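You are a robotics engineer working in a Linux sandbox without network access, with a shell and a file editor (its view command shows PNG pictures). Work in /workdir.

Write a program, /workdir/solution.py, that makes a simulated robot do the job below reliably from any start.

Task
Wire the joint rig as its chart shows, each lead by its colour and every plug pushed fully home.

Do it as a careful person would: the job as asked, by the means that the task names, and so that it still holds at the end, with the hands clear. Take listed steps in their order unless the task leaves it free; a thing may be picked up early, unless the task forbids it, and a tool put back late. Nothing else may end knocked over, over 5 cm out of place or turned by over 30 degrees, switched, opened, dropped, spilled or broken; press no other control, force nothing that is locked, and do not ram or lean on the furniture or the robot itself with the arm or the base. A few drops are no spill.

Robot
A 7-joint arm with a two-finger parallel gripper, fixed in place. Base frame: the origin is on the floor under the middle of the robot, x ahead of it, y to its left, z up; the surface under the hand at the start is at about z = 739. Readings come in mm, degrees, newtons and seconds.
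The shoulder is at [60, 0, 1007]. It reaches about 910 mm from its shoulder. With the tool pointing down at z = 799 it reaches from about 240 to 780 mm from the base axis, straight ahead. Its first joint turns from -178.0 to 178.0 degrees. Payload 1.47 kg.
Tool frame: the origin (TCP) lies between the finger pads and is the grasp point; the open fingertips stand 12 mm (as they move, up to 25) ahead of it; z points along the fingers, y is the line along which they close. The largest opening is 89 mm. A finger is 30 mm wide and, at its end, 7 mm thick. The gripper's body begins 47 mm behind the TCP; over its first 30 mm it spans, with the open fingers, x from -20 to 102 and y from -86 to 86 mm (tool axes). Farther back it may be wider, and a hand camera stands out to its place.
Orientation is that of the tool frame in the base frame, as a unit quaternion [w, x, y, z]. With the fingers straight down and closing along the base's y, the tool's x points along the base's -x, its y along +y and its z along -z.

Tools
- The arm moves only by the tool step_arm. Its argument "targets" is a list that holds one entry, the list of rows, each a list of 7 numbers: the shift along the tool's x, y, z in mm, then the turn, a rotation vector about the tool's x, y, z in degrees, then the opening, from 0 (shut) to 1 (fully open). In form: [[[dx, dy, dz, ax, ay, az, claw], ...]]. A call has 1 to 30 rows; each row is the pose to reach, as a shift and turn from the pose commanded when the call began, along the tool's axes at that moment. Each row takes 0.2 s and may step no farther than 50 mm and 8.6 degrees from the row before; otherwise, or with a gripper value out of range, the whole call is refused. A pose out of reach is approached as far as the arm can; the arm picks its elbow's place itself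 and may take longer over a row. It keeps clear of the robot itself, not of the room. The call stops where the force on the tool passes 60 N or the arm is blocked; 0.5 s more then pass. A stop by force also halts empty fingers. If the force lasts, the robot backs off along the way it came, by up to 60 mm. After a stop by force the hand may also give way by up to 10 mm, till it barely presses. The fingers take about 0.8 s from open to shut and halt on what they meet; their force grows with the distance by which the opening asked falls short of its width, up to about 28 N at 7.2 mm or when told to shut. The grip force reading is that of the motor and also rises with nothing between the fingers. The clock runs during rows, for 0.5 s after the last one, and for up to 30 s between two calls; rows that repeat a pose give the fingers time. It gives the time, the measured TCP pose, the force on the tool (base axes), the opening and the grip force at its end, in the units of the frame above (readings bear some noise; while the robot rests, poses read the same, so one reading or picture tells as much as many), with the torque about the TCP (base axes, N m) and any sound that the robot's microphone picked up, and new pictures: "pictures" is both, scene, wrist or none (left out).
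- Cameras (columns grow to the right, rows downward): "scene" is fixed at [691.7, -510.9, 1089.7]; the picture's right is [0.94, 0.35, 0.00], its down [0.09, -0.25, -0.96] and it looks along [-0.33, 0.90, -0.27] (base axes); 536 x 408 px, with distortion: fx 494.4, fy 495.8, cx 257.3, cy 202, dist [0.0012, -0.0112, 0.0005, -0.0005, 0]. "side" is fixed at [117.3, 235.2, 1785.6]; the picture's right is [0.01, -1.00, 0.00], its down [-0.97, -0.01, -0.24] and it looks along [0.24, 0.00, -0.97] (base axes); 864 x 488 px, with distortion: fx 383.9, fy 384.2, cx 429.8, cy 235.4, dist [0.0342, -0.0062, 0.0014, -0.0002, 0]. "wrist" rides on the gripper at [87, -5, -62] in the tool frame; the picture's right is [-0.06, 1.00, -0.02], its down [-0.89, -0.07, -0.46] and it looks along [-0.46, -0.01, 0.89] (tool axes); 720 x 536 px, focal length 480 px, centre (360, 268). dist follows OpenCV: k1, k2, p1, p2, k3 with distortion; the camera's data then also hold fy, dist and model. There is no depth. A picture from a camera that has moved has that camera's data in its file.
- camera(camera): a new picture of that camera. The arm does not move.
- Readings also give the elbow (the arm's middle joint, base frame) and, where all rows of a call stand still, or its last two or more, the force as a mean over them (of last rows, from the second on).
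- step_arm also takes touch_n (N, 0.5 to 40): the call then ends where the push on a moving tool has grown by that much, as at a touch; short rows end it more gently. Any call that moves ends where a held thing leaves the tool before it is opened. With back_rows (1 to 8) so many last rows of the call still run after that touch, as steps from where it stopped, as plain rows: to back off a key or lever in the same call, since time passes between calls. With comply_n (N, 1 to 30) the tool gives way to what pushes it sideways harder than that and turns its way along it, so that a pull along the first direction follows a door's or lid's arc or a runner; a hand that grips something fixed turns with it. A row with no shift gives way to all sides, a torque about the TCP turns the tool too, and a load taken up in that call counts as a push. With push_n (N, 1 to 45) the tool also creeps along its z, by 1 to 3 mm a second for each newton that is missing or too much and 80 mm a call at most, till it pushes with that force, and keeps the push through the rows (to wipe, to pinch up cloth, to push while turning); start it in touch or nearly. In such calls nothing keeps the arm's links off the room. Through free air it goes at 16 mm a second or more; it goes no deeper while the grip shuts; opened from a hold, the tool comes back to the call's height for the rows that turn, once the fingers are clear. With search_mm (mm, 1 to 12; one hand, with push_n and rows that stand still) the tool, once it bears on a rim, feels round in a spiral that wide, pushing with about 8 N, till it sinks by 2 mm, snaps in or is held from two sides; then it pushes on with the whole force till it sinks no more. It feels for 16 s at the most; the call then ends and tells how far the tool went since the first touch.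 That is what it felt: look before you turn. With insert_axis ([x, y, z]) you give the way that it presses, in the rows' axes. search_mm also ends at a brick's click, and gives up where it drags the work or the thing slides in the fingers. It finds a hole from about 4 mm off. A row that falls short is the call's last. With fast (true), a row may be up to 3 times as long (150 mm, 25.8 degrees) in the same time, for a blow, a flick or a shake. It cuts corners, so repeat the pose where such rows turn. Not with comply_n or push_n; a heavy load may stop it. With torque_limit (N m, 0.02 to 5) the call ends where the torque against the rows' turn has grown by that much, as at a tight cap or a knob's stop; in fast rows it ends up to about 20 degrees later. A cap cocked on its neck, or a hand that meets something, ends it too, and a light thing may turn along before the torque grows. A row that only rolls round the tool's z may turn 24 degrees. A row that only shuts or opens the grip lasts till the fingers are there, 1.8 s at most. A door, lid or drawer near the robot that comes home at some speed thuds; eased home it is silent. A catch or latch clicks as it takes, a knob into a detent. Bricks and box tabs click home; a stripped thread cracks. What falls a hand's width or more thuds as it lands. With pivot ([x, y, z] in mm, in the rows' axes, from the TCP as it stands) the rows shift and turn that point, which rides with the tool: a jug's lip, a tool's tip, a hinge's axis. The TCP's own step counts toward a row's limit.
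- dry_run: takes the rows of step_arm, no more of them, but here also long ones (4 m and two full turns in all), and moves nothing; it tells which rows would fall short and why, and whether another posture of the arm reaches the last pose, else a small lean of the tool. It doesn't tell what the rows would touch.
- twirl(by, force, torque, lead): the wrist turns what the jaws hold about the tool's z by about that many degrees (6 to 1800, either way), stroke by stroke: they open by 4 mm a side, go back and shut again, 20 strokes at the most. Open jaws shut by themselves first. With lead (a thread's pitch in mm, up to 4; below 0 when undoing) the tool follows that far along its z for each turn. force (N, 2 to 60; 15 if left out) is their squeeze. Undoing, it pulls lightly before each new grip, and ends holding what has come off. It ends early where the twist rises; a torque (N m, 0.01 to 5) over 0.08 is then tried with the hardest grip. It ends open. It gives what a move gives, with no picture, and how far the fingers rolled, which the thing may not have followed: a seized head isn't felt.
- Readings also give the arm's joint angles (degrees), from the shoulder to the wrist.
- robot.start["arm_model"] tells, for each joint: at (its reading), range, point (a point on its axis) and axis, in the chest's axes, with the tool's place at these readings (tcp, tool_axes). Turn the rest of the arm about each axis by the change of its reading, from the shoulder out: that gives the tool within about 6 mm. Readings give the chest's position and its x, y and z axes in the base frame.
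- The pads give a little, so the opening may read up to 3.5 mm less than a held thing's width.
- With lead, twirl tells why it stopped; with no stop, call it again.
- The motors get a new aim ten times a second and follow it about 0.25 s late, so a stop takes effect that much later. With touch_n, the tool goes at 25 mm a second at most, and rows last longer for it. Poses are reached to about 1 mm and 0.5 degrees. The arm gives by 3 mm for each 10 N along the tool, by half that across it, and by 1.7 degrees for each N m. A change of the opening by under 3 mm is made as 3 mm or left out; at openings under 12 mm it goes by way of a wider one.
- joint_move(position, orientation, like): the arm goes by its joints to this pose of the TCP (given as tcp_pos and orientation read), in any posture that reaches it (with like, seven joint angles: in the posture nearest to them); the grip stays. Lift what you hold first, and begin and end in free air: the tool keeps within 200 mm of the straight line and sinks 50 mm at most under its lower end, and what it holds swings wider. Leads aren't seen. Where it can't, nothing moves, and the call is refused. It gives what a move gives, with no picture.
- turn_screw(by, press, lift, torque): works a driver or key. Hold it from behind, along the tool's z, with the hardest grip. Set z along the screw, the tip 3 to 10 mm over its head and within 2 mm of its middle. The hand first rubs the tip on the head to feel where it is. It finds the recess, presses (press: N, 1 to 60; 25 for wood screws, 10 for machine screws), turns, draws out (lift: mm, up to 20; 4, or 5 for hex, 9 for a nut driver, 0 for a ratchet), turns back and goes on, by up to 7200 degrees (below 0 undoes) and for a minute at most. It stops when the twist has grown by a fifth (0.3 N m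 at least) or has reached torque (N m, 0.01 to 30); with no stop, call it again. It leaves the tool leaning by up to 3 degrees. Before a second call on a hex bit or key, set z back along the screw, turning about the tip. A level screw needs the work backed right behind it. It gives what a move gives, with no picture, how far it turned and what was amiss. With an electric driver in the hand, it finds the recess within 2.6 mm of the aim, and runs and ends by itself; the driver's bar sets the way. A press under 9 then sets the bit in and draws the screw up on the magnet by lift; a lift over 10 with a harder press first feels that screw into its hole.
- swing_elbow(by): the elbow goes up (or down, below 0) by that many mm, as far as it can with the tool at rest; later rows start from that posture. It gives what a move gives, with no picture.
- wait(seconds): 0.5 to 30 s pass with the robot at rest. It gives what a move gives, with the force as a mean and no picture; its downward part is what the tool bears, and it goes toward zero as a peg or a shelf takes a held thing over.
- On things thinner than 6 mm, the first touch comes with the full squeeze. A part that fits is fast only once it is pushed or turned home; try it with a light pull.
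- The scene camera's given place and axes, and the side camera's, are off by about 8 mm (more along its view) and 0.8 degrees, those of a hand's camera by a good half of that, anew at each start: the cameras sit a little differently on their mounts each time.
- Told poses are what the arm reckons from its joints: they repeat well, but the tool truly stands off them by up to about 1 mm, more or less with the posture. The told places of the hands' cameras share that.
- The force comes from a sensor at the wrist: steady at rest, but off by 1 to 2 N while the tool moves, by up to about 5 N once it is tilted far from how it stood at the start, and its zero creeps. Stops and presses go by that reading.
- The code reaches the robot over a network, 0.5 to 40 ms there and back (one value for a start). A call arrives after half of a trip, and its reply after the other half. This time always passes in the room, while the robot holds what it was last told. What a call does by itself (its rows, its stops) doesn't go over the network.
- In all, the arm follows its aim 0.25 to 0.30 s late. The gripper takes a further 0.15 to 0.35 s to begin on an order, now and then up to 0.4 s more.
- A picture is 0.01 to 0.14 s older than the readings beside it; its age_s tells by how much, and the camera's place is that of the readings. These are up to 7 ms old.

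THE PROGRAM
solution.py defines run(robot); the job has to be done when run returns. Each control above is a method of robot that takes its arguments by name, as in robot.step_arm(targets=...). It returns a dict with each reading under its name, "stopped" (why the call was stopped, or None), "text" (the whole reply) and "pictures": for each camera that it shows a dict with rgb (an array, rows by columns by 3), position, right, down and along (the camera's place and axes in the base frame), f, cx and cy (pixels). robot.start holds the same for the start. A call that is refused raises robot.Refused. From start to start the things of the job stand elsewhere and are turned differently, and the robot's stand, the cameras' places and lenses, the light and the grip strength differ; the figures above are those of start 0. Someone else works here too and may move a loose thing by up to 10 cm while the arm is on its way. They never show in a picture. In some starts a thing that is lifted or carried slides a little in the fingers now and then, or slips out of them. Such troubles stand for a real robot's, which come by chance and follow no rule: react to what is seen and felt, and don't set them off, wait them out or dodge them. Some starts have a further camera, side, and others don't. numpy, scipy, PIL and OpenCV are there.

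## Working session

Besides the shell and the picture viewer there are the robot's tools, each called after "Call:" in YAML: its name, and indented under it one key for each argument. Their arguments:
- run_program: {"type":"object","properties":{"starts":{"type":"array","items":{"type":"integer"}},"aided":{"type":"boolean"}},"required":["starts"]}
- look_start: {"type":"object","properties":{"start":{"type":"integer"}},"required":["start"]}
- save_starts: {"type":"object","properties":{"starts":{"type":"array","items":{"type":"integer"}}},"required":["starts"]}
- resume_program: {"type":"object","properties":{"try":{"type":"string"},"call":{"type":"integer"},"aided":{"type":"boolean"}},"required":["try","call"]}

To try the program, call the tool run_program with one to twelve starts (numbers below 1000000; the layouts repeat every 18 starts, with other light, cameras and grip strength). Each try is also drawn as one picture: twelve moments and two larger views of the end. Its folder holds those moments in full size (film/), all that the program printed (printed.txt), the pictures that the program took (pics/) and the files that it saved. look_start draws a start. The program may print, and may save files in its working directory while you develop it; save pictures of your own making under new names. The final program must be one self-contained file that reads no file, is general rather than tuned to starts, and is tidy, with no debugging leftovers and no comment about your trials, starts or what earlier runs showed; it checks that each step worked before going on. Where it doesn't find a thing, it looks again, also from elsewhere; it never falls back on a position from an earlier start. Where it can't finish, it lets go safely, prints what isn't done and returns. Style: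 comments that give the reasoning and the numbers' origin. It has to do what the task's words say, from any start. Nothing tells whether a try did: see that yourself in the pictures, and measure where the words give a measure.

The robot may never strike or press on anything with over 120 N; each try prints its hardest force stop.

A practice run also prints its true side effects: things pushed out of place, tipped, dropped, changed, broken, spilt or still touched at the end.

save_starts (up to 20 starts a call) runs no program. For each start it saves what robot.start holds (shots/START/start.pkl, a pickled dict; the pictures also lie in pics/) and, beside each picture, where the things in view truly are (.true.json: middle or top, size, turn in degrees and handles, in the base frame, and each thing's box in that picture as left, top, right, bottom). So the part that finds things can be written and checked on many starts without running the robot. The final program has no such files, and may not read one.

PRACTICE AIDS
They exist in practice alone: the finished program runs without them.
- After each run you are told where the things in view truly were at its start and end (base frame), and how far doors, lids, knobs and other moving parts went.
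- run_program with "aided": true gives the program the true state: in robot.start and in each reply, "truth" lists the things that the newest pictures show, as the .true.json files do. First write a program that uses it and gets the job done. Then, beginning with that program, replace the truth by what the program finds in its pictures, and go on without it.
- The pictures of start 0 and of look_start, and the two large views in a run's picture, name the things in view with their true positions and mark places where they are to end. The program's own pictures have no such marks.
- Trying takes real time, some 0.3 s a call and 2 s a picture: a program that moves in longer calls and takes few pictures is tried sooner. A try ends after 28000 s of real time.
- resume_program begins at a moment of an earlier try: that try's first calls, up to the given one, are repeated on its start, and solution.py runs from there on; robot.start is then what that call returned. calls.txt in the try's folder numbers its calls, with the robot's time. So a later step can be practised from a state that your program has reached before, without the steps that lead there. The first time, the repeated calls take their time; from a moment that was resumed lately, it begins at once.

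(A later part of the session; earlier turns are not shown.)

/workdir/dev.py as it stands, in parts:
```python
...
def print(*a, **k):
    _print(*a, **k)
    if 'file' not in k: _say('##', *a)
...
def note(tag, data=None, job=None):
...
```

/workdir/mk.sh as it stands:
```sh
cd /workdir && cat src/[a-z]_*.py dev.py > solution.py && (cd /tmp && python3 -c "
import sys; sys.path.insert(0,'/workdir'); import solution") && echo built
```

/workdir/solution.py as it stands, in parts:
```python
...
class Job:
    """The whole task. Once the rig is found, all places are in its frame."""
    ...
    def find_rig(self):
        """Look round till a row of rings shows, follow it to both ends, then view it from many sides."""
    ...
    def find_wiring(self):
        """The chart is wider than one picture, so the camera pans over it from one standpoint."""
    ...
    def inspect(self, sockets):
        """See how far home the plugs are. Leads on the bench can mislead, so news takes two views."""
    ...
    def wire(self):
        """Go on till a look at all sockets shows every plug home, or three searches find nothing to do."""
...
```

Call:
run_program:
  starts: [120017,120972,121927,122882,123837,124793]

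```text
start 120017: the program ran to its end; ended at 1060 s after 568 calls; force stops 0; side effects: none; picture: runs/030_start120017/film.png
truly, at the start (base frame, mm): black lead middle [65.0, 527.0, 738.0]; black plug middle [129.0, 638.0, 741.0], turned -46.0 degrees; black plug middle [160.0, 591.0, 741.0], turned -22.0 degrees; yellow lead middle [127.0, 469.0, 736.0]; yellow plug middle [230.0, 555.0, 741.0], turned -62.0 degrees; yellow plug middle [232.0, 507.0, 741.0], turned -50.0 degrees; blue lead middle [209.0, 308.0, 736.0]; blue plug middle [257.0, 434.0, 741.0], turned -34.0 degrees; blue plug middle [326.0, 357.0, 741.0], turned -41.0 degrees; orange lead middle [478.0, 74.0, 736.0]; orange plug middle [549.0, 184.0, 741.0], turned -51.0 degrees; orange plug middle [589.0, 123.0, 741.0], turned -36.0 degrees; green lead middle [414.0, 153.0, 736.0]; green plug middle [427.0, 263.0, 741.0], turned -28.0 degrees; green plug middle [504.0, 259.0, 741.0], turned -37.0 degrees
truly, at the end (base frame, mm): black lead middle [104.0, 563.0, 754.0]; black plug middle [119.0, 704.0, 772.0], turned -44.0 degrees; black plug middle [249.0, 577.0, 772.0], turned -44.0 degrees; yellow lead middle [158.0, 505.0, 752.0]; yellow plug middle [192.0, 636.0, 773.0], turned -44.0 degrees; yellow plug middle [288.0, 543.0, 772.0], turned -44.0 degrees; blue lead middle [304.0, 361.0, 753.0]; blue plug middle [362.0, 470.0, 772.0], turned -44.0 degrees; blue plug middle [420.0, 414.0, 772.0], turned -44.0 degrees; orange lead middle [400.0, 267.0, 753.0]; orange plug middle [458.0, 376.0, 772.0], turned -44.0 degrees; orange plug middle [516.0, 320.0, 772.0], turned -44.0 degrees; green lead middle [503.0, 167.0, 753.0]; green plug middle [555.0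, 282.0, 773.0], turned -44.0 degrees; green plug middle [613.0, 226.0, 773.0], turned -45.0 degrees
Done: all plugs are home; none stands out by more than 0.0 mm.

start 120972: the program ran to its end; ended at 1032 s after 595 calls; force stops 0; side effects: none; picture: runs/030_start120972/film.png
truly, at the start (base frame, mm): black lead middle [136.0, 435.0, 743.0]; black plug middle [174.0, 555.0, 746.0], turned -39.0 degrees; black plug middle [242.0, 507.0, 746.0], turned -33.0 degrees; yellow lead middle [205.0, 411.0, 742.0]; yellow plug middle [212.0, 548.0, 746.0], turned -24.0 degrees; yellow plug middle [334.0, 471.0, 746.0], turned -48.0 degrees; blue lead middle [394.0, 306.0, 742.0]; blue plug middle [361.0, 437.0, 746.0], turned -6.0 degrees; blue plug middle [492.0, 406.0, 746.0], turned -29.0 degrees; orange lead middle [575.0, 177.0, 742.0]; orange plug middle [673.0, 252.0, 746.0], turned -63.0 degrees; orange plug middle [688.0, 214.0, 746.0], turned -55.0 degrees; green lead middle [512.0, 255.0, 742.0]; green plug middle [559.0, 375.0, 746.0], turned -40.0 degrees; green plug middle [622.0, 320.0, 746.0], turned -40.0 degrees
truly, at the end (base frame, mm): black lead middle [156.0, 598.0, 761.0]; black plug middle [163.0, 741.0, 778.0], turned -41.0 degrees; black plug middle [299.0, 620.0, 779.0], turned -42.0 degrees; yellow lead middle [211.0, 545.0, 759.0]; yellow plug middle [240.0, 677.0, 778.0], turned -41.0 degrees; yellow plug middle [340.0, 588.0, 778.0], turned -42.0 degrees; blue lead middle [370.0, 402.0, 759.0]; blue plug middle [418.0, 519.0, 778.0], turned -41.0 degrees; blue plug middle [477.0, 466.0, 778.0], turned -41.0 degrees; orange lead middle [468.0, 316.0, 759.0]; orange plug middle [518.0, 430.0,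 778.0], turned -41.0 degrees; orange plug middle [579.0, 376.0, 779.0], turned -41.0 degrees; green lead middle [571.0, 223.0, 759.0]; green plug middle [619.0, 340.0, 778.0], turned -40.0 degrees; green plug middle [680.0, 287.0, 778.0], turned -41.0 degrees
Trouble with the green lead: the cable is no longer where it was.
Done: all plugs are home; none stands out by more than 0.0 mm.

start 121927: the program ran to its end; ended at 1044 s after 573 calls; force stops 0; side effects: none; picture: runs/030_start121927/film.png
truly, at the start (base frame, mm): black lead middle [69.0, 601.0, 743.0]; black plug middle [43.0, 726.0, 748.0], turned -4.0 degrees; black plug middle [90.0, 712.0, 748.0], turned 11.0 degrees; yellow lead middle [124.0, 445.0, 743.0]; yellow plug middle [183.0, 543.0, 748.0], turned -64.0 degrees; yellow plug middle [231.0, 521.0, 748.0], turned -39.0 degrees; blue lead middle [192.0, 361.0, 743.0]; blue plug middle [291.0, 470.0, 748.0], turned -56.0 degrees; blue plug middle [321.0, 307.0, 748.0], turned -89.0 degrees; orange lead middle [501.0, 32.0, 743.0]; orange plug middle [532.0, 146.0, 748.0], turned -44.0 degrees; orange plug middle [595.0, 124.0, 748.0], turned -29.0 degrees; green lead middle [374.0, 207.0, 743.0]; green plug middle [431.0, 313.0, 748.0], turned -52.0 degrees; green plug middle [486.0, 272.0, 748.0], turned -40.0 degrees
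truly, at the end (base frame, mm): black lead middle [88.0, 600.0, 769.0]; black plug middle [91.0, 736.0, 779.0], turned -44.0 degrees; black plug middle [220.0, 607.0, 780.0], turned 135.0 degrees; yellow lead middle [131.0, 533.0, 760.0]; yellow plug middle [163.0, 667.0, 780.0], turned -45.0 degrees; yellow plug middle [258.0, 572.0, 780.0], turned -45.0 degrees; blue lead middle [274.0, 388.0, 760.0]; blue plug middle [332.0, 499.0, 780.0], turned -45.0 degrees; blue plug middle [388.0, 442.0, 780.0], turned -45.0 degrees; orange lead middle [373.0, 289.0, 760.0]; orange plug middle [427.0, 404.0, 780.0], turned -45.0 degrees; orange plug middle [484.0, 347.0, 780.0], turned -45.0 degrees; green lead middle [468.0, 195.0, 760.0]; green plug middle [522.0, 309.0, 779.0], turned -45.0 degrees; green plug middle [580.0, 252.0, 780.0], turned -45.0 degrees
Done: all plugs are home; none stands out by more than 0.0 mm.

start 122882: the program ran to its end; ended at 895 s after 493 calls; force stops 0; side effects: none; picture: runs/030_start122882/film.png
truly, at the start (base frame, mm): black lead middle [166.0, 497.0, 734.0]; black plug middle [168.0, 635.0, 738.0], turned -16.0 degrees; black plug middle [269.0, 571.0, 739.0], turned -31.0 degrees; yellow lead middle [252.0, 556.0, 734.0]; yellow plug middle [335.0, 663.0, 738.0], turned -69.0 degrees; yellow plug middle [384.0, 538.0, 738.0], turned -44.0 degrees; blue lead middle [485.0, 282.0, 735.0]; blue plug middle [495.0, 398.0, 738.0], turned -25.0 degrees; blue plug middle [548.0, 396.0, 738.0], turned -18.0 degrees; orange lead middle [501.0, 143.0, 734.0]; orange plug middle [617.0, 198.0, 738.0], turned -84.0 degrees; orange plug middle [626.0, 114.0, 738.0], turned -84.0 degrees; green lead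 middle [458.0, 184.0, 736.0]; green plug middle [489.0, 312.0, 738.0], turned -30.0 degrees; green plug middle [580.0, 242.0, 738.0], turned -53.0 degrees
truly, at the end (base frame, mm): black lead middle [246.0, 611.0, 753.0]; black plug middle [276.0, 752.0, 770.0], turned -51.0 degrees; black plug middle [390.0, 611.0, 770.0], turned -51.0 degrees; yellow lead middle [286.0, 557.0, 749.0]; yellow plug middle [339.0, 675.0, 770.0], turned -51.0 degrees; yellow plug middle [425.0, 572.0, 770.0], turned -51.0 degrees; blue lead middle [421.0, 386.0, 751.0]; blue plug middle [490.0, 491.0, 770.0], turned -51.0 degrees; blue plug middle [540.0, 429.0, 770.0], turned -51.0 degrees; orange lead middle [506.0, 282.0, 750.0]; orange plug middle [574.0, 387.0, 770.0], turned -51.0 degrees; orange plug middle [625.0, 324.0, 770.0], turned -51.0 degrees; green lead middle [591.0, 176.0, 751.0]; green plug middle [659.0, 282.0, 770.0], turned -51.0 degrees; green plug middle [710.0, 219.0, 770.0], turned -51.0 degrees
Done: all plugs are home; none stands out by more than 0.0 mm.

start 123837: the program ran to its end; ended at 945 s after 511 calls; force stops 0; side effects: none; picture: runs/030_start123837/film.png
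truly, at the start (base frame, mm): black lead middle [101.0, 569.0, 741.0]; black plug middle [118.0, 698.0, 746.0], turned -25.0 degrees; black plug middle [216.0, 635.0, 746.0], turned -52.0 degrees; yellow lead middle [207.0, 431.0, 742.0]; yellow plug middle [149.0, 543.0, 746.0], turned 28.0 degrees; yellow plug middle [249.0, 558.0, 746.0], turned -3.0 degrees; blue lead middle [271.0, 345.0, 741.0]; blue plug middle [315.0, 470.0, 746.0], turned -36.0 degrees; blue plug middle [377.0, 413.0, 746.0], turned -41.0 degrees; orange lead middle [426.0, 165.0, 741.0]; orange plug middle [490.0, 267.0, 746.0], turned -68.0 degrees; orange plug middle [574.0, 175.0, 746.0], turned -71.0 degrees; green lead middle [237.0, 241.0, 740.0]; green plug middle [256.0, 347.0, 746.0], turned -43.0 degrees; green plug middle [379.0, 307.0, 746.0], turned -54.0 degrees
truly, at the end (base frame, mm): black lead middle [84.0, 619.0, 758.0]; black plug middle [85.0, 763.0, 778.0], turned -40.0 degrees; black plug middle [225.0, 646.0, 778.0], turned -40.0 degrees; yellow lead middle [136.0, 571.0, 758.0]; yellow plug middle [164.0, 700.0, 778.0], turned -40.0 degrees; yellow plug middle [266.0, 614.0, 778.0], turned -40.0 degrees; blue lead middle [299.0, 431.0, 759.0]; blue plug middle [346.0, 547.0, 778.0], turned -40.0 degrees; blue plug middle [407.0, 496.0, 778.0], turned -40.0 degrees; orange lead middle [404.0, 343.0, 759.0]; orange plug middle [449.0, 461.0, 778.0], turned -40.0 degrees; orange plug middle [511.0, 409.0, 778.0], turned -40.0 degrees; green lead middle [503.0, 261.0, 758.0]; green plug middle [552.0, 375.0, 778.0], turned -40.0 degrees; green plug middle [614.0, 323.0, 778.0], turned -40.0 degrees
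Done: all plugs are home; none stands out by more than 0.0 mm.

start 124793: the program ran to its end; ended at 1171 s after 645 calls; force stops 0; side effects: none; picture: runs/030_start124793/film.png
truly, at the start (base frame, mm): black lead middle [113.0, 533.0, 747.0]; black plug middle [147.0, 662.0, 752.0], turned -48.0 degrees; black plug middle [232.0, 585.0, 752.0], turned -43.0 degrees; yellow lead middle [367.0, 284.0, 747.0]; yellow plug middle [396.0, 410.0, 752.0], turned -32.0 degrees; yellow plug middle [467.0, 365.0, 752.0], turned -32.0 degrees; blue lead middle [265.0, 270.0, 749.0]; blue plug middle [332.0, 397.0, 752.0], turned -43.0 degrees; blue plug middle [369.0, 312.0, 752.0], turned -35.0 degrees; orange lead middle [467.0, -74.0, 746.0]; orange plug middle [547.0, 2.0, 752.0], turned -67.0 degrees; orange plug middle [578.0, -7.0, 752.0], turned -44.0 degrees; green lead middle [341.0, 168.0, 747.0]; green plug middle [456.0, 217.0, 752.0], turned -84.0 degrees; green plug middle [468.0, 148.0, 752.0], turned -84.0 degrees
truly, at the end (base frame, mm): black lead middle [216.0, 528.0, 764.0]; black plug middle [243.0, 672.0, 784.0], turned -51.0 degrees; black plug middle [357.0, 530.0, 784.0], turned -51.0 degrees; yellow lead middle [258.0, 472.0, 766.0]; yellow plug middle [307.0, 596.0, 784.0], turned -51.0 degrees; yellow plug middle [392.0, 491.0, 784.0], turned -51.0 degrees; blue lead middle [387.0, 306.0, 769.0]; blue plug middle [507.0, 348.0, 784.0], turned 129.0 degrees; blue plug middle [457.0, 411.0, 784.0], turned 129.0 degrees; orange lead middle [473.0, 201.0, 764.0]; orange plug middle [542.0, 306.0, 784.0], turned -51.0 degrees; orange plug middle [592.0, 243.0, 783.0], turned -51.0 degrees; green lead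 middle [560.0, 94.0, 765.0]; green plug middle [627.0, 202.0, 784.0], turned -51.0 degrees; green plug middle [678.0, 139.0, 784.0], turned -51.0 degrees
Done: all plugs are home; none stands out by more than 0.0 mm.
```

View /workdir/runs/030_start124793/film.png

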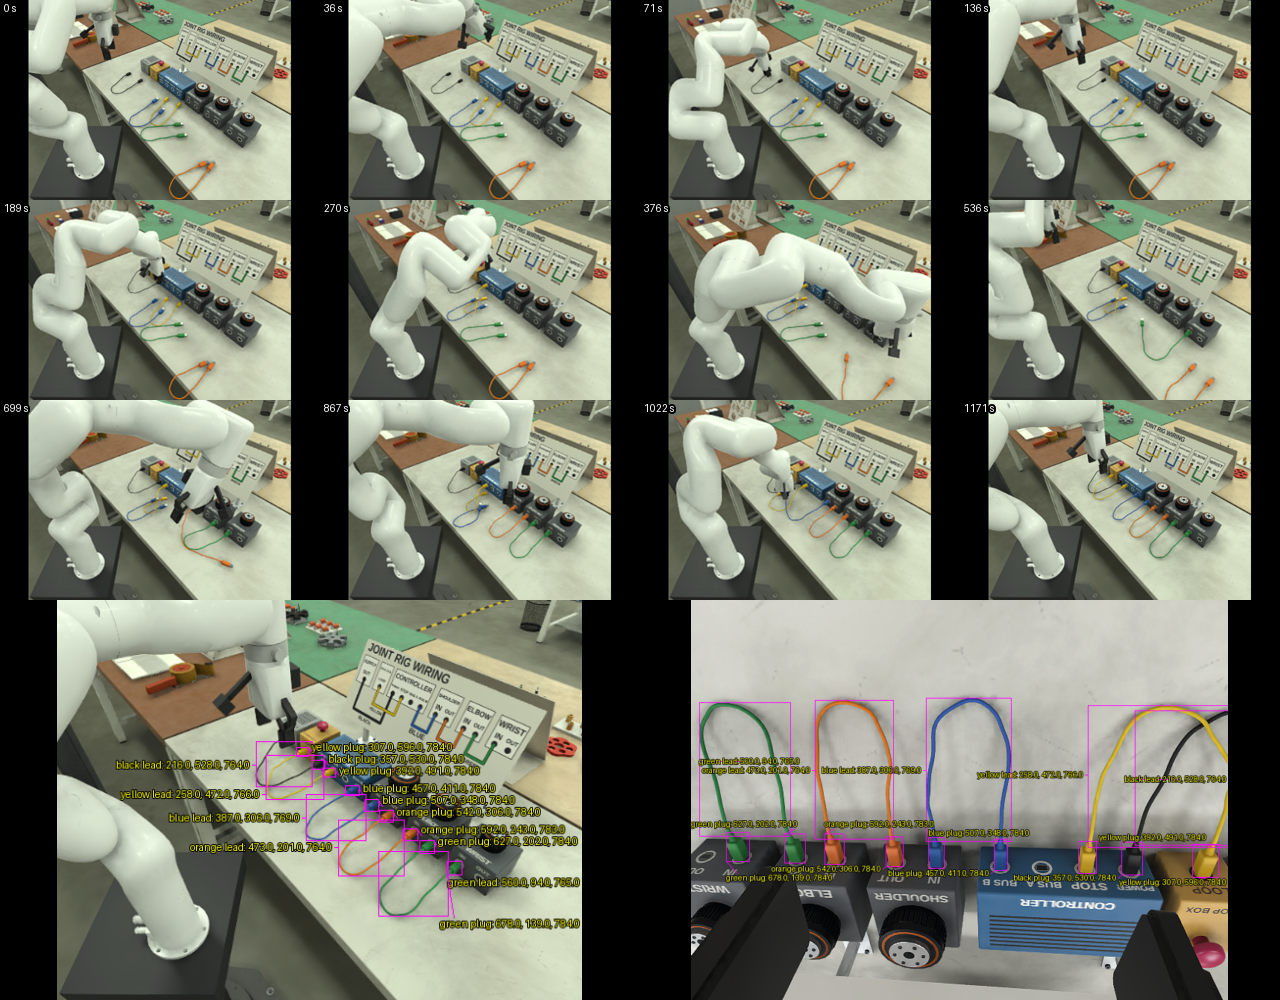

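```bash
cd /workdir && ls runs/030_start124793; ls runs/030_start124793/pics | head -8; ls runs/030_start124793/pics | tail -4; cat runs/030_start124793/pics/$(ls runs/030_start124793/pics | grep json | tail -1); awk '{print $4}' runs/030_start124793/calls.txt | sort | uniq -c; grep -ci "snap" runs/030_start124793/calls.txt
```

```text
calls.txt
film
film.png
pics
printed.txt
solution.py
000_scene.json
000_scene.png
000_side.json
000_side.png
000_wrist.json
000_wrist.png
002_wrist.json
002_wrist.png
701_wrist.json
701_wrist.png
703_wrist.json
703_wrist.png
{"position": [198.3, 203.0, 1147.5], "right": [-0.5887, 0.802, -0.102], "down": [0.6379, 0.5383, 0.5508], "along": [0.4966, 0.2591, -0.8284], "f": 512.3, "cx": 360.0, "cy": 268.0, "age_s": 0.109}    184 joint_move
    461 step_arm
0
```

```bash
cd /workdir && awk '$2>930 && $2<1030 && $4=="joint_move"{printf "%s:%s ",$1,$2}' runs/030_start124793/calls.txt; sh mk.sh; cat >> solution.py <<'EOF'
def _run(robot):
    robot.start['pictures'] = robot.camera(camera='wrist')['pictures']
    job = Job(robot); job.find_rig(); job.find_wiring(); job.inspect(job.wiring); print('seated', sorted(job.seated))
    job.wire(); note('end', None, job)
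    print('snaps', sum('snap' in str(r.get('heard')) for n, k, r in SPY.log if n != 'note'))
EOF
```

```text
492:934.8 494:938.9 527:989.6 529:992.3 531:994.5 533:996.6 535:999.5 537:1008.6 539:1011.3 built
```

```bash
cd /workdir && md5sum solution.py old/final_v6.py && tail -40 solution.py && ls runs | tail -8
```

```text
ff434ee31efe2140e469533efaa6037f  solution.py
0bd096bb4105d8375d93dc0f2477cc4d  old/final_v6.py
_print = print
def print(*a, **k):
    _print(*a, **k)
    if 'file' not in k: _say('##', *a)
def _f(v): return '(' + ' '.join('%.1f' % x for x in v) + ')'
def _pl(p, job): return '%s %s h%.0f p%.0f s%.2f c%.2f' % (p.colour, _f(p.centre - [min(job.rig.marks), 0, 0]), p.heading, p.pitch, p.score, p.covered)
def _gr(g): return 'None' if g is None else '%s h%.0f t%.0f o%.0f f%d side%d cost%.1f %s' % ('body%d' % g.along if g.on_body else 'CABLE%d' % g.along, g.heading, g.tilt, g.opening, g.facing, g.side, g.cost, 'direct' if g.direct else 'RELOCATE')
def _plain(d):
    if isinstance(d, Errand): return [_plain(d.plug), d.socket, _plain(d.grasp), d.aim, d.parks, d.buried]
    if isinstance(d, (Plug, Grasp)): return dict(vars(d))
    if isinstance(d, (list, tuple)): return [_plain(x) for x in d]
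    return d
def note(tag, data=None, job=None):
    SPY.log.append(('note', tag, _plain(data)))
    if tag == 'rig': _say('rig shoulder', _f(job.arm.shoulder - job.rig.sockets[0]), 'yaw %.0f scatter %.2f' % (heading_of(job.rig.axes[:, 1]), job.rig.scatter))
    if tag == 'survey': _say('survey', len(data), 'of', len(job.wiring) - len(job.seated), 'log', len(SPY.log))
    if tag == 'choice': _say('choice', _pl(data.plug, job), '->', data.socket, 'PARK' * bool(data.parks), 'BURIED%d' % data.buried if data.buried else '', 'total%.1f' % data.cost, _gr(data.grasp))
    if tag == 'hover': _say('  hover', _pl(data.plug, job), _gr(data.grasp))
    if tag == 'took': _say('  took w%.1f dz%.1f' % (job.arm.width, job.arm.p[2] - data.pose[0][2]))
    if tag == 'short': _say('  SHORT', _f(job.arm.p - data[0]), _f(turn_between(job.arm.R, data[1])), job.arm.joints)
    if tag == 'press': _say('  press', data[0], _f(job.arm.measured()[0] - data[1]), 'F', _f(job.arm.force), job.arm.reading.get('heard'), 'w%.1f' % job.arm.width, 'stopped' if job.arm.reading['stopped'] else '')
    if tag == 'gap': _say('gap', *data)
    if tag == 'say': _say(data)
    if tag == 'end': print('END gaps', *('%d:%.1f' % kv for kv in sorted(job.seated.items())))
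_run = run
def run(robot):
    global SPY
    SPY = _Spy(robot); t0 = _time.time(); c0 = _time.process_time()
    try:
        _run(SPY)
    except Exception:
        print('CRASH', _tb.format_exc())
    finally:
        _pickle.dump(SPY.log, open('log.pkl', 'wb'))
        print('real %.0f s, cpu %.0f s, calls %d' % (_time.time() - t0, _time.process_time() - c0, SPY.n))
def _run(robot):
    robot.start['pictures'] = robot.camera(camera='wrist')['pictures']
    job = Job(robot); job.find_rig(); job.find_wiring(); job.inspect(job.wiring); print('seated', sorted(job.seated))
    job.wire(); note('end', None, job)
    print('snaps', sum('snap' in str(r.get('heard')) for n, k, r in SPY.log if n != 'note'))
029_start42976
029_start43720
030_start120017
030_start120972
030_start121927
030_start122882
030_start123837
030_start124793
```

Call:
resume_program:
  try: "runs/030_start124793"
  call: 529

```text
start 124793: the program ran to its end; ended at 1115 s after 83 calls; force stops 0; side effects: none; picture: runs/031_start124793/film.png
truly, at the start (base frame, mm): black lead middle [113.0, 533.0, 747.0]; black plug middle [147.0, 662.0, 752.0], turned -48.0 degrees; black plug middle [232.0, 585.0, 752.0], turned -43.0 degrees; yellow lead middle [367.0, 284.0, 747.0]; yellow plug middle [396.0, 410.0, 752.0], turned -32.0 degrees; yellow plug middle [467.0, 365.0, 752.0], turned -32.0 degrees; blue lead middle [265.0, 270.0, 749.0]; blue plug middle [332.0, 397.0, 752.0], turned -43.0 degrees; blue plug middle [369.0, 312.0, 752.0], turned -35.0 degrees; orange lead middle [467.0, -74.0, 746.0]; orange plug middle [547.0, 2.0, 752.0], turned -67.0 degrees; orange plug middle [578.0, -7.0, 752.0], turned -44.0 degrees; green lead middle [341.0, 168.0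, 747.0]; green plug middle [456.0, 217.0, 752.0], turned -84.0 degrees; green plug middle [468.0, 148.0, 752.0], turned -84.0 degrees
truly, at the end (base frame, mm): black lead middle [214.0, 530.0, 764.0]; black plug middle [243.0, 672.0, 784.0], turned -51.0 degrees; black plug middle [357.0, 530.0, 784.0], turned -51.0 degrees; yellow lead middle [264.0, 381.0, 757.0]; yellow plug middle [241.0, 460.0, 752.0], turned -42.0 degrees; yellow plug middle [392.0, 491.0, 784.0], turned -51.0 degrees; blue lead middle [347.0, 306.0, 760.0]; blue plug middle [507.0, 348.0, 783.0], turned 129.0 degrees; blue plug middle [271.0, 455.0, 752.0], turned -175.0 degrees; orange lead middle [473.0, 201.0, 764.0]; orange plug middle [542.0, 306.0, 784.0], turned -51.0 degrees; orange plug middle [592.0, 243.0, 783.0], turned -51.0 degrees; green lead middle [560.0, 94.0, 765.0]; green plug middle [627.0, 202.0, 784.0], turned -51.0 degrees; green plug middle [678.0, 139.0, 784.0], turned -51.0 degrees
CRASH Traceback (most recent call last):
  File "solution.py", line 1526, in run
    _run(SPY)
    ~~~~^^^^^
  File "solution.py", line 1534, in _run
    job = Job(robot); job.find_rig(); job.find_wiring(); job.inspect(job.wiring); print('seated', sorted(job.seated))
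                      ~~~~~~~~~~~~^^
  File "solution.py", line 940, in find_rig
    raise Trouble(f"{len(rig.marks)} sockets were found, not {SOCKETS}")
<run_path>.Trouble: 3 sockets were found, not 12

real 119 s, cpu 6 s, calls 83
```

```bash
cd /workdir && ls runs/030_start124793 && sed -n 525,560p runs/030_start124793/calls.txt | cut -c1-220
```

```text
calls.txt
film
film.png
pics
printed.txt
solution.py
525 982.8 s step_arm
526 988.3 s step_arm
527 989.6 s joint_move
528 991.0 s step_arm
529 992.3 s joint_move
530 993.0 s step_arm
531 994.5 s joint_move
532 995.2 s step_arm
533 996.6 s joint_move
534 997.3 s step_arm
535 999.5 s joint_move
536 1001.0 s step_arm
537 1008.6 s joint_move
538 1010.0 s step_arm
539 1011.3 s joint_move
540 1012.8 s step_arm
541 1013.5 s step_arm
542 1015.8 s step_arm
543 1019.4 s step_arm
544 1020.4 s step_arm
545 1021.5 s step_arm
546 1022.4 s step_arm
547 1025.3 s step_arm
548 1031.7 s step_arm
549 1034.4 s step_arm
550 1036.3 s step_arm
551 1038.3 s step_arm
552 1039.2 s step_arm
553 1040.2 s step_arm
554 1041.1 s step_arm
555 1042.0 s step_arm
556 1042.9 s step_arm
557 1043.9 s step_arm
558 1044.8 s step_arm
559 1045.7 s step_arm
560 1046.6 s step_arm
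```

```bash
cd /workdir && cat old/final_v6.py | sed -n 1,330p
```

```text
"""Wire the joint rig as its chart shows, using the wrist camera, the force sensor and the microphone.

1. The rings printed round the sockets give the rig's place and calibrate the camera's mount.
2. The chart gives each socket's colour.
3. Each round surveys the bench and takes the plug whose lead will hinder the others least.
   The plug is looked at again from close by, gripped, and pushed in till it snaps home.
   A lead that is in the way or under another is laid elsewhere first.
4. The camera measures how far home each plug is, after its push and again at the end.

Lengths are in mm, angles in degrees and forces in N.
"""
import itertools
from collections import Counter
from dataclasses import dataclass, replace
from functools import cache, cached_property

import cv2
import numpy as np
from scipy import ndimage
from scipy.optimize import least_squares
from scipy.spatial.transform import Rotation

X, Y, Z = np.eye(3)

# The hand, from the robot's description.
FULL_OPENING = 89.0
TIP = 24.5              # fingertips ahead of the TCP at openings under 30 mm
FINGER_HALF = 15.0      # half a finger's width
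ROUGH_BENCH = 739.0     # good to 10 mm; it serves for the first look only

# The make of the rig, scaled off calibrated pictures.
SOCKETS = 12            # in one row, in the order of the dots on the chart
RING = 11.0             # middle radius of the 3 mm wide ring printed round each socket
SOCKET_HEIGHT = 40.0
MODULE_HEIGHT = 86.0
KNOB_HEIGHT = 142.0     # the knobs and the stop button stand on the modules, 30 mm or more back
CRUISE = 200.0          # TCP height at which the fingertips clear the knobs by 30 mm
BENCH_DEPTH = 285.0     # from the faces to the front edge of the bench
BODY = np.array([16.0, 8.0, 8.0])   # half sizes of a plug's body
PIN = 14.0              # the longest of the metal ends
BOOT = 13.0             # the stiff sleeve between body and cable
CABLE = 5.0
LEAD = 430.0            # from the tip of one plug to the boot of the other
# Body, pin and boot as (x, y, z) ranges in a plug's frame.
PLUG_PARTS = np.array([np.c_[-BODY, BODY], [(BODY[0], BODY[0] + PIN), (-6, 6), (-4, 4)],
                       [(-BODY[0] - BOOT, -BODY[0]), (-4.5, 4.5), (-4.5, 4.5)]])
HUES = {"orange": 24, "yellow": 52, "green": 135, "blue": 222}      # the fifth lead is black

HOVER = 70.0            # from this far over a grasp, the plug is in the middle of the picture
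ROUNDS = 50             # ten for the plugs; the rest for moving leads aside and for mishaps
HOME = 2.0              # a plug that stands out by more has not snapped in; the camera tells it to 1 mm
EMPTY = 99.0            # stands for that distance where a socket has no plug
PUSH = 47.0             # N; the stiffest plugs take about 42 N
SNAG = 5.0              # N; a lead drags with under 1 N, and the sensor is off by up to 2 N in motion


class Trouble(Exception):
    """A step did not work out."""


def unit(v):
    return v / np.linalg.norm(v, axis=-1, keepdims=True)


def turn(axis, degrees):
    return Rotation.from_rotvec(np.radians(degrees) * axis).as_matrix()


def turn_between(a, b):
    """The rotation vector from orientation a to b, in a's axes and in degrees."""
    return np.degrees(Rotation.from_matrix(a.T @ b).as_rotvec())


def wrap(degrees):
    return (degrees + 180) % 360 - 180


def ahead(heading):
    return np.array([np.cos(np.radians(heading)), np.sin(np.radians(heading)), 0.0])


def heading_of(v):
    return np.degrees(np.arctan2(v[1], v[0]))


def hand_axes(heading, tilt=0.0, roll=0.0):
    """Fingers down with the camera behind them, looking along the heading; tilt leans them forward."""
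    return turn(Z, heading) @ turn(X, roll) @ turn(Y, 180 - tilt)


def block(xs, ys, zs):
    """All points with these coordinates, as a list."""
    return np.stack(np.meshgrid(xs, ys, zs), -1).reshape(-1, 3).astype(float)


def hand_parts(opening):
    """Boxes round the hand in the tool frame, as (x, y, z) ranges. The first six are the fingers."""
    gap = opening / 2
    finger = [((-15, 15), (gap, gap + 7), (12, TIP)), ((-15, 15), (gap, gap + 15), (-22, 12)),
              ((-19, 19), (gap, gap + 50), (-60, -22))]
    body = [((-24, 40), (-54, 54), (-150, -47)), ((-58, -24), (-40, 40), (-150, -79))]
    camera = [((40, 108), (-50, 50), (-90, -45))]
    return finger + [(xs, (-ys[1], -ys[0]), zs) for xs, ys, zs in finger] + body + camera


class Arm:
    """Moves the arm. Poses are in a level work frame, at first the base frame.

    With the camera behind the fingers, the last joint works near the 10 degree gap in its range.
    So each posture lies on one `side` of the gap (-1 or 1), and is chosen here.
    """

    def __init__(self, robot):
        self.robot, self.reading = robot, robot.start
        self.origin, self.axes = np.zeros(3), np.eye(3)
        self.opening = min(FULL_OPENING, robot.start["gripper_width"])
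        self.snapped = False        # the microphone has heard a plug snap home
        model, chest = robot.start["arm_model"], np.array(robot.start["chest axes"])
        self.zero = np.array(model["at"])
        self.pivots = np.array(model["point"]) @ chest + robot.start["chest position"]
        self.hinges = unit(np.array(model["axis"]) @ chest)
        self.tool = (np.array(model["tcp"]) @ chest + robot.start["chest position"],
                     (np.array(model["tool_axes"]) @ chest).T)
        # Keep 8 degrees from every stop, the elbow up and neither straight nor folded,
        # and the wrist off its singular straight position.
        low, high = np.array(model["range"]).T
        self.limits = (np.maximum(low + 8, [-128, -60, -180, 28, -70, 10, -180]),
                       np.minimum(high - 8, [128, 90, 180, 155, 70, 180, 180]))
        self.p, self.R = self.measured()
        camera = robot.start["pictures"]["wrist"]
        self.eye, self.gaze = (camera["position"] - self.p) @ self.R, camera["along"] @ self.R

    def set_frame(self, origin, axes):
        self.origin, self.axes = origin, axes
        self.p, self.R = self.measured()

    def to_work(self, p, R):
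        return (p - self.origin) @ self.axes, self.axes.T @ R

    def measured(self):
        return self.to_work(np.array(self.reading["tcp_pos"]),
                            Rotation.from_quat(np.roll(self.reading["orientation"], -1)).as_matrix())

    @property
    def joints(self):
        return np.array(self.reading["joint angles"])

    @property
    def side(self):
        return 1 if self.joints[6] > 0 else -1

    @property
    def width(self):
        return self.reading["gripper_width"]

    @property
    def force(self):
        return np.array(self.reading["contact_force"]) @ self.axes

    @property
    def shoulder(self):
        return (self.pivots[0] - self.origin) @ self.axes

    def forward(self, q):
        """The tool's pose at these joint angles, its Jacobian per degree, and the elbow's place."""
        R, shift, pivots, hinges = self.axes.T, -self.origin @ self.axes, [], []
        turns = Rotation.from_rotvec(self.hinges * np.radians(q - self.zero)[:, None]).as_matrix()
        for step, pivot, hinge in zip(turns, self.pivots, self.hinges):
            pivots.append(R @ pivot + shift)
            hinges.append(R @ hinge)
            shift, R = shift + R @ (pivot - step @ pivot), R @ step
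        p = R @ self.tool[0] + shift
        jacobian = np.radians(np.c_[np.cross(hinges, p - np.array(pivots)), hinges].T)
        return p, R @ self.tool[1], jacobian, pivots[3]

    def solve(self, p, R, seed, pull):
        """Joint angles for a pose, drawn weakly toward the seed, or None if it is out of reach."""
        def miss(q):
            at, axes, _, _ = self.forward(q)
            return np.r_[at - p, 300 * Rotation.from_matrix(axes @ R.T).as_rotvec(), pull * (q - seed)]

        def slope(q):
            return np.r_[self.forward(q)[2] * np.repeat([1, 300], 3)[:, None], np.diag(pull)]

        first = np.clip(seed, self.limits[0] + 1, self.limits[1] - 1)
        fit = least_squares(miss, first, slope, bounds=self.limits, ftol=1e-3, max_nfev=40)
        # The camera mast stands behind the base, so the elbow has to stay over or ahead of it.
        elbow = self.axes @ self.forward(fit.x)[3] + self.origin
        return fit.x if np.linalg.norm(fit.fun[:6]) < 1 and elbow[0] > -40 else None

    def bearing(self, p):
        return heading_of(p - self.shoulder)

    def wrist_angle(self, p, R, side):
        """What the last joint would read on that side with the elbow straight up."""
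        return wrap(self.bearing(p) - heading_of(-R[:, 0])) + 180 * side

    def sides(self, *poses):
        """Both sides, first the one on which these poses need the elbow swung out least."""
        return sorted((self.side, -self.side),
                      key=lambda side: max(170, *(abs(self.wrist_angle(*pose, side)) for pose in poses)))

    def posture(self, p, R, side):
        """The elbow-up posture for a pose on that side, or None."""
        wrist, bearing = self.wrist_angle(p, R, side), heading_of(self.axes @ (p - self.shoulder))
        if abs(wrist) > 225:    # swinging the elbow out makes up 60 degrees at the very most
            return None
        # The shoulder is singular upright, so seed it leaning the way that the elbow must swing.
        for lean in (50 * side, 110 * side) if abs(wrist) > 165 else (0,):
            seed = np.array([bearing + lean, 25, -lean, 110, 0, 50, wrist])
            q = self.solve(p, R, seed, np.array([0, 0, 0.003, 0, 0.01, 0, 0]))
            if q is not None:
                return q
        return None

    def fly(self, p, R, q, splits=3):
        """Go to a pose in free air by the joints, in hops near the straight line; False if refused."""
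        shares = np.linspace(0, 1, 9)[:, None]
        path = self.joints + shares * (q - self.joints)
        stray = np.array([self.forward(step)[0] for step in path]) - self.p - shares * (p - self.p)
        if splits and (stray[:, 2].min() < -15 or np.abs(stray).max() > 45):
            via, axes = (self.p + p) / 2, self.forward(path[4])[1]
            between = self.solve(via, axes, path[4], np.full(7, 0.003))
            if between is not None:
                return self.fly(via, axes, between, splits - 1) and self.fly(p, R, q, splits - 1)
        try:
            self.reading = self.robot.joint_move(
                position=(self.axes @ p + self.origin).tolist(), like=q.tolist(),
                orientation=np.roll(Rotation.from_matrix(self.axes @ R).as_quat(), 1).tolist())
        except self.robot.Refused:
            return False
        self.p, self.R = self.measured()
        if self.reading["stopped"]:
            raise Trouble(self.reading["stopped"])
        return True

    def send(self, rows, **options):
        rows = [[*map(float, row), self.opening / FULL_OPENING] for row in rows]
        try:
            self.reading = self.robot.step_arm(targets=[rows], **options)
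        except self.robot.Refused as refusal:
            raise Trouble(f"a move was refused ({refusal})") from refusal
        self.snapped |= "snap" in str(self.reading.get("heard"))

    def line(self, p, R=None, speed=150.0, **options):
        """Go straight to a pose at that speed (mm/s); tells whether the tool got there."""
        R = self.R if R is None else R
        change = np.r_[(p - self.p) @ self.R, turn_between(self.R, R)]
        # A row lasts 0.2 s and may turn 8.6 degrees; a call holds 30 rows.
        count = min(int(max(np.linalg.norm(change[:3]) / (0.2 * speed), np.linalg.norm(change[3:]) / 6)) + 1, 29)
        self.send([change * min(1, k / count) for k in range(1, count + 2)], **options)
        at, axes = self.measured()
        there = (not self.reading["stopped"] and np.linalg.norm(at - p) < 2.5
                 and np.linalg.norm(turn_between(axes, R)) < 1.5)
        # A load bends the arm but leaves its aim; a stop or the end of its reach does not.
        aimed = there or not (self.reading["stopped"] or "out of reach" in self.reading["text"])
        self.p, self.R = (np.array(p, float), R) if aimed else (at, axes)
        return there

    def creep(self, p, R=None, force=SNAG, speed=25.0):
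        """Go straight to a pose, but stop where something resists with that force."""
        return self.line(p, R, speed, touch_n=force)

    def jaws(self, opening):
        self.opening = float(opening)
        self.send([np.zeros(6)])

    def picture(self):
        """A wrist picture. A picture is up to 0.14 s old, so the arm rests for a row first."""
        self.send([np.zeros(6)], pictures="wrist")
        return self.reading["pictures"]["wrist"]


class View:
    """A wrist picture together with where the camera stood, in the work frame."""

    def __init__(self, picture):
        self.rgb, self.f = picture["rgb"], picture["f"]
        self.centre = np.array([picture["cx"], picture["cy"]])
        self.grey = cv2.cvtColor(self.rgb, cv2.COLOR_RGB2GRAY).astype(np.float32)
        axes = np.column_stack([picture["right"], picture["down"], picture["along"]])
        self.told = np.array(picture["position"], float), Rotation.from_matrix(axes).as_matrix()
        self.p, self.R = self.told

    def place(self, mount, origin, axes):
        """Apply the camera's mounting error (shift in mm, turn in degrees) and a work frame."""
        p, R = self.told
        self.p, self.R = (p + R @ mount[:3] - origin) @ axes, axes.T @ R @ turn(mount[3:], 1)

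    def pixels(self, points):
        local = (points - self.p) @ self.R
        return self.centre + self.f * local[..., :2] / np.maximum(local[..., 2:], 1)

    def rays(self, pixels):
        flat = (np.asarray(pixels) - self.centre) / self.f
        return unit(np.concatenate([flat, np.ones_like(flat[..., :1])], -1) @ self.R.T)

    def meet(self, pixels, point, normal):
        """Where the pixels' rays meet a plane."""
        rays = self.rays(pixels)
        return self.p + rays * (((point - self.p) @ normal) / (rays @ normal))[..., None]

    def sample(self, image, points, outside=0):
        """The image's values at a two-dimensional array of points in space."""
        pixels = np.clip(self.pixels(points), -9, 9999).astype(np.float32)
        return cv2.remap(image, pixels, None, cv2.INTER_LINEAR, borderValue=outside)


def ring_outlines(view):
    """Light or dark blobs with a hole and an elliptic outline: (ray, distance if a ring, sign)."""
    level = np.log(cv2.GaussianBlur(view.grey, (0, 0), 0.7) + 10)
    level -= cv2.GaussianBlur(level, (0, 0), 6)
    found = []
    for sign, contrast in itertools.product((1, -1), (0.1, 0.04, 0.2)):
        outlines, tree = cv2.findContours((sign * level > contrast).astype(np.uint8),
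                                          cv2.RETR_CCOMP, cv2.CHAIN_APPROX_NONE)
        for k, outline in enumerate(outlines):
            if tree[0, k, 2] < 0 or not 40 < len(outline) < 400:
                continue
            # Seen along its own ray, a circle's long axis is its true diameter.
            rays = view.rays(outline[:, 0])
            ray = unit(rays.mean(0))
            across = np.linalg.svd(ray[None])[2][1:]
            flat = (view.f * (rays @ across.T) / (rays @ ray)[:, None]).astype(np.float32)
            middle, size, angle = cv2.fitEllipse(flat)
            radii = np.linalg.norm((flat - middle) @ turn(Z, angle)[:2, :2] / size, axis=1)
            distance = view.f * 2 * (RING + 1.5) / max(size)
            known = any(ray @ r > 0.9999 and abs(distance / d - 1) < 0.15 and sign == s for r, d, s in found)
            if radii.std() * min(size) < 0.55 and not known:
                found.append((ray, distance, sign))
```

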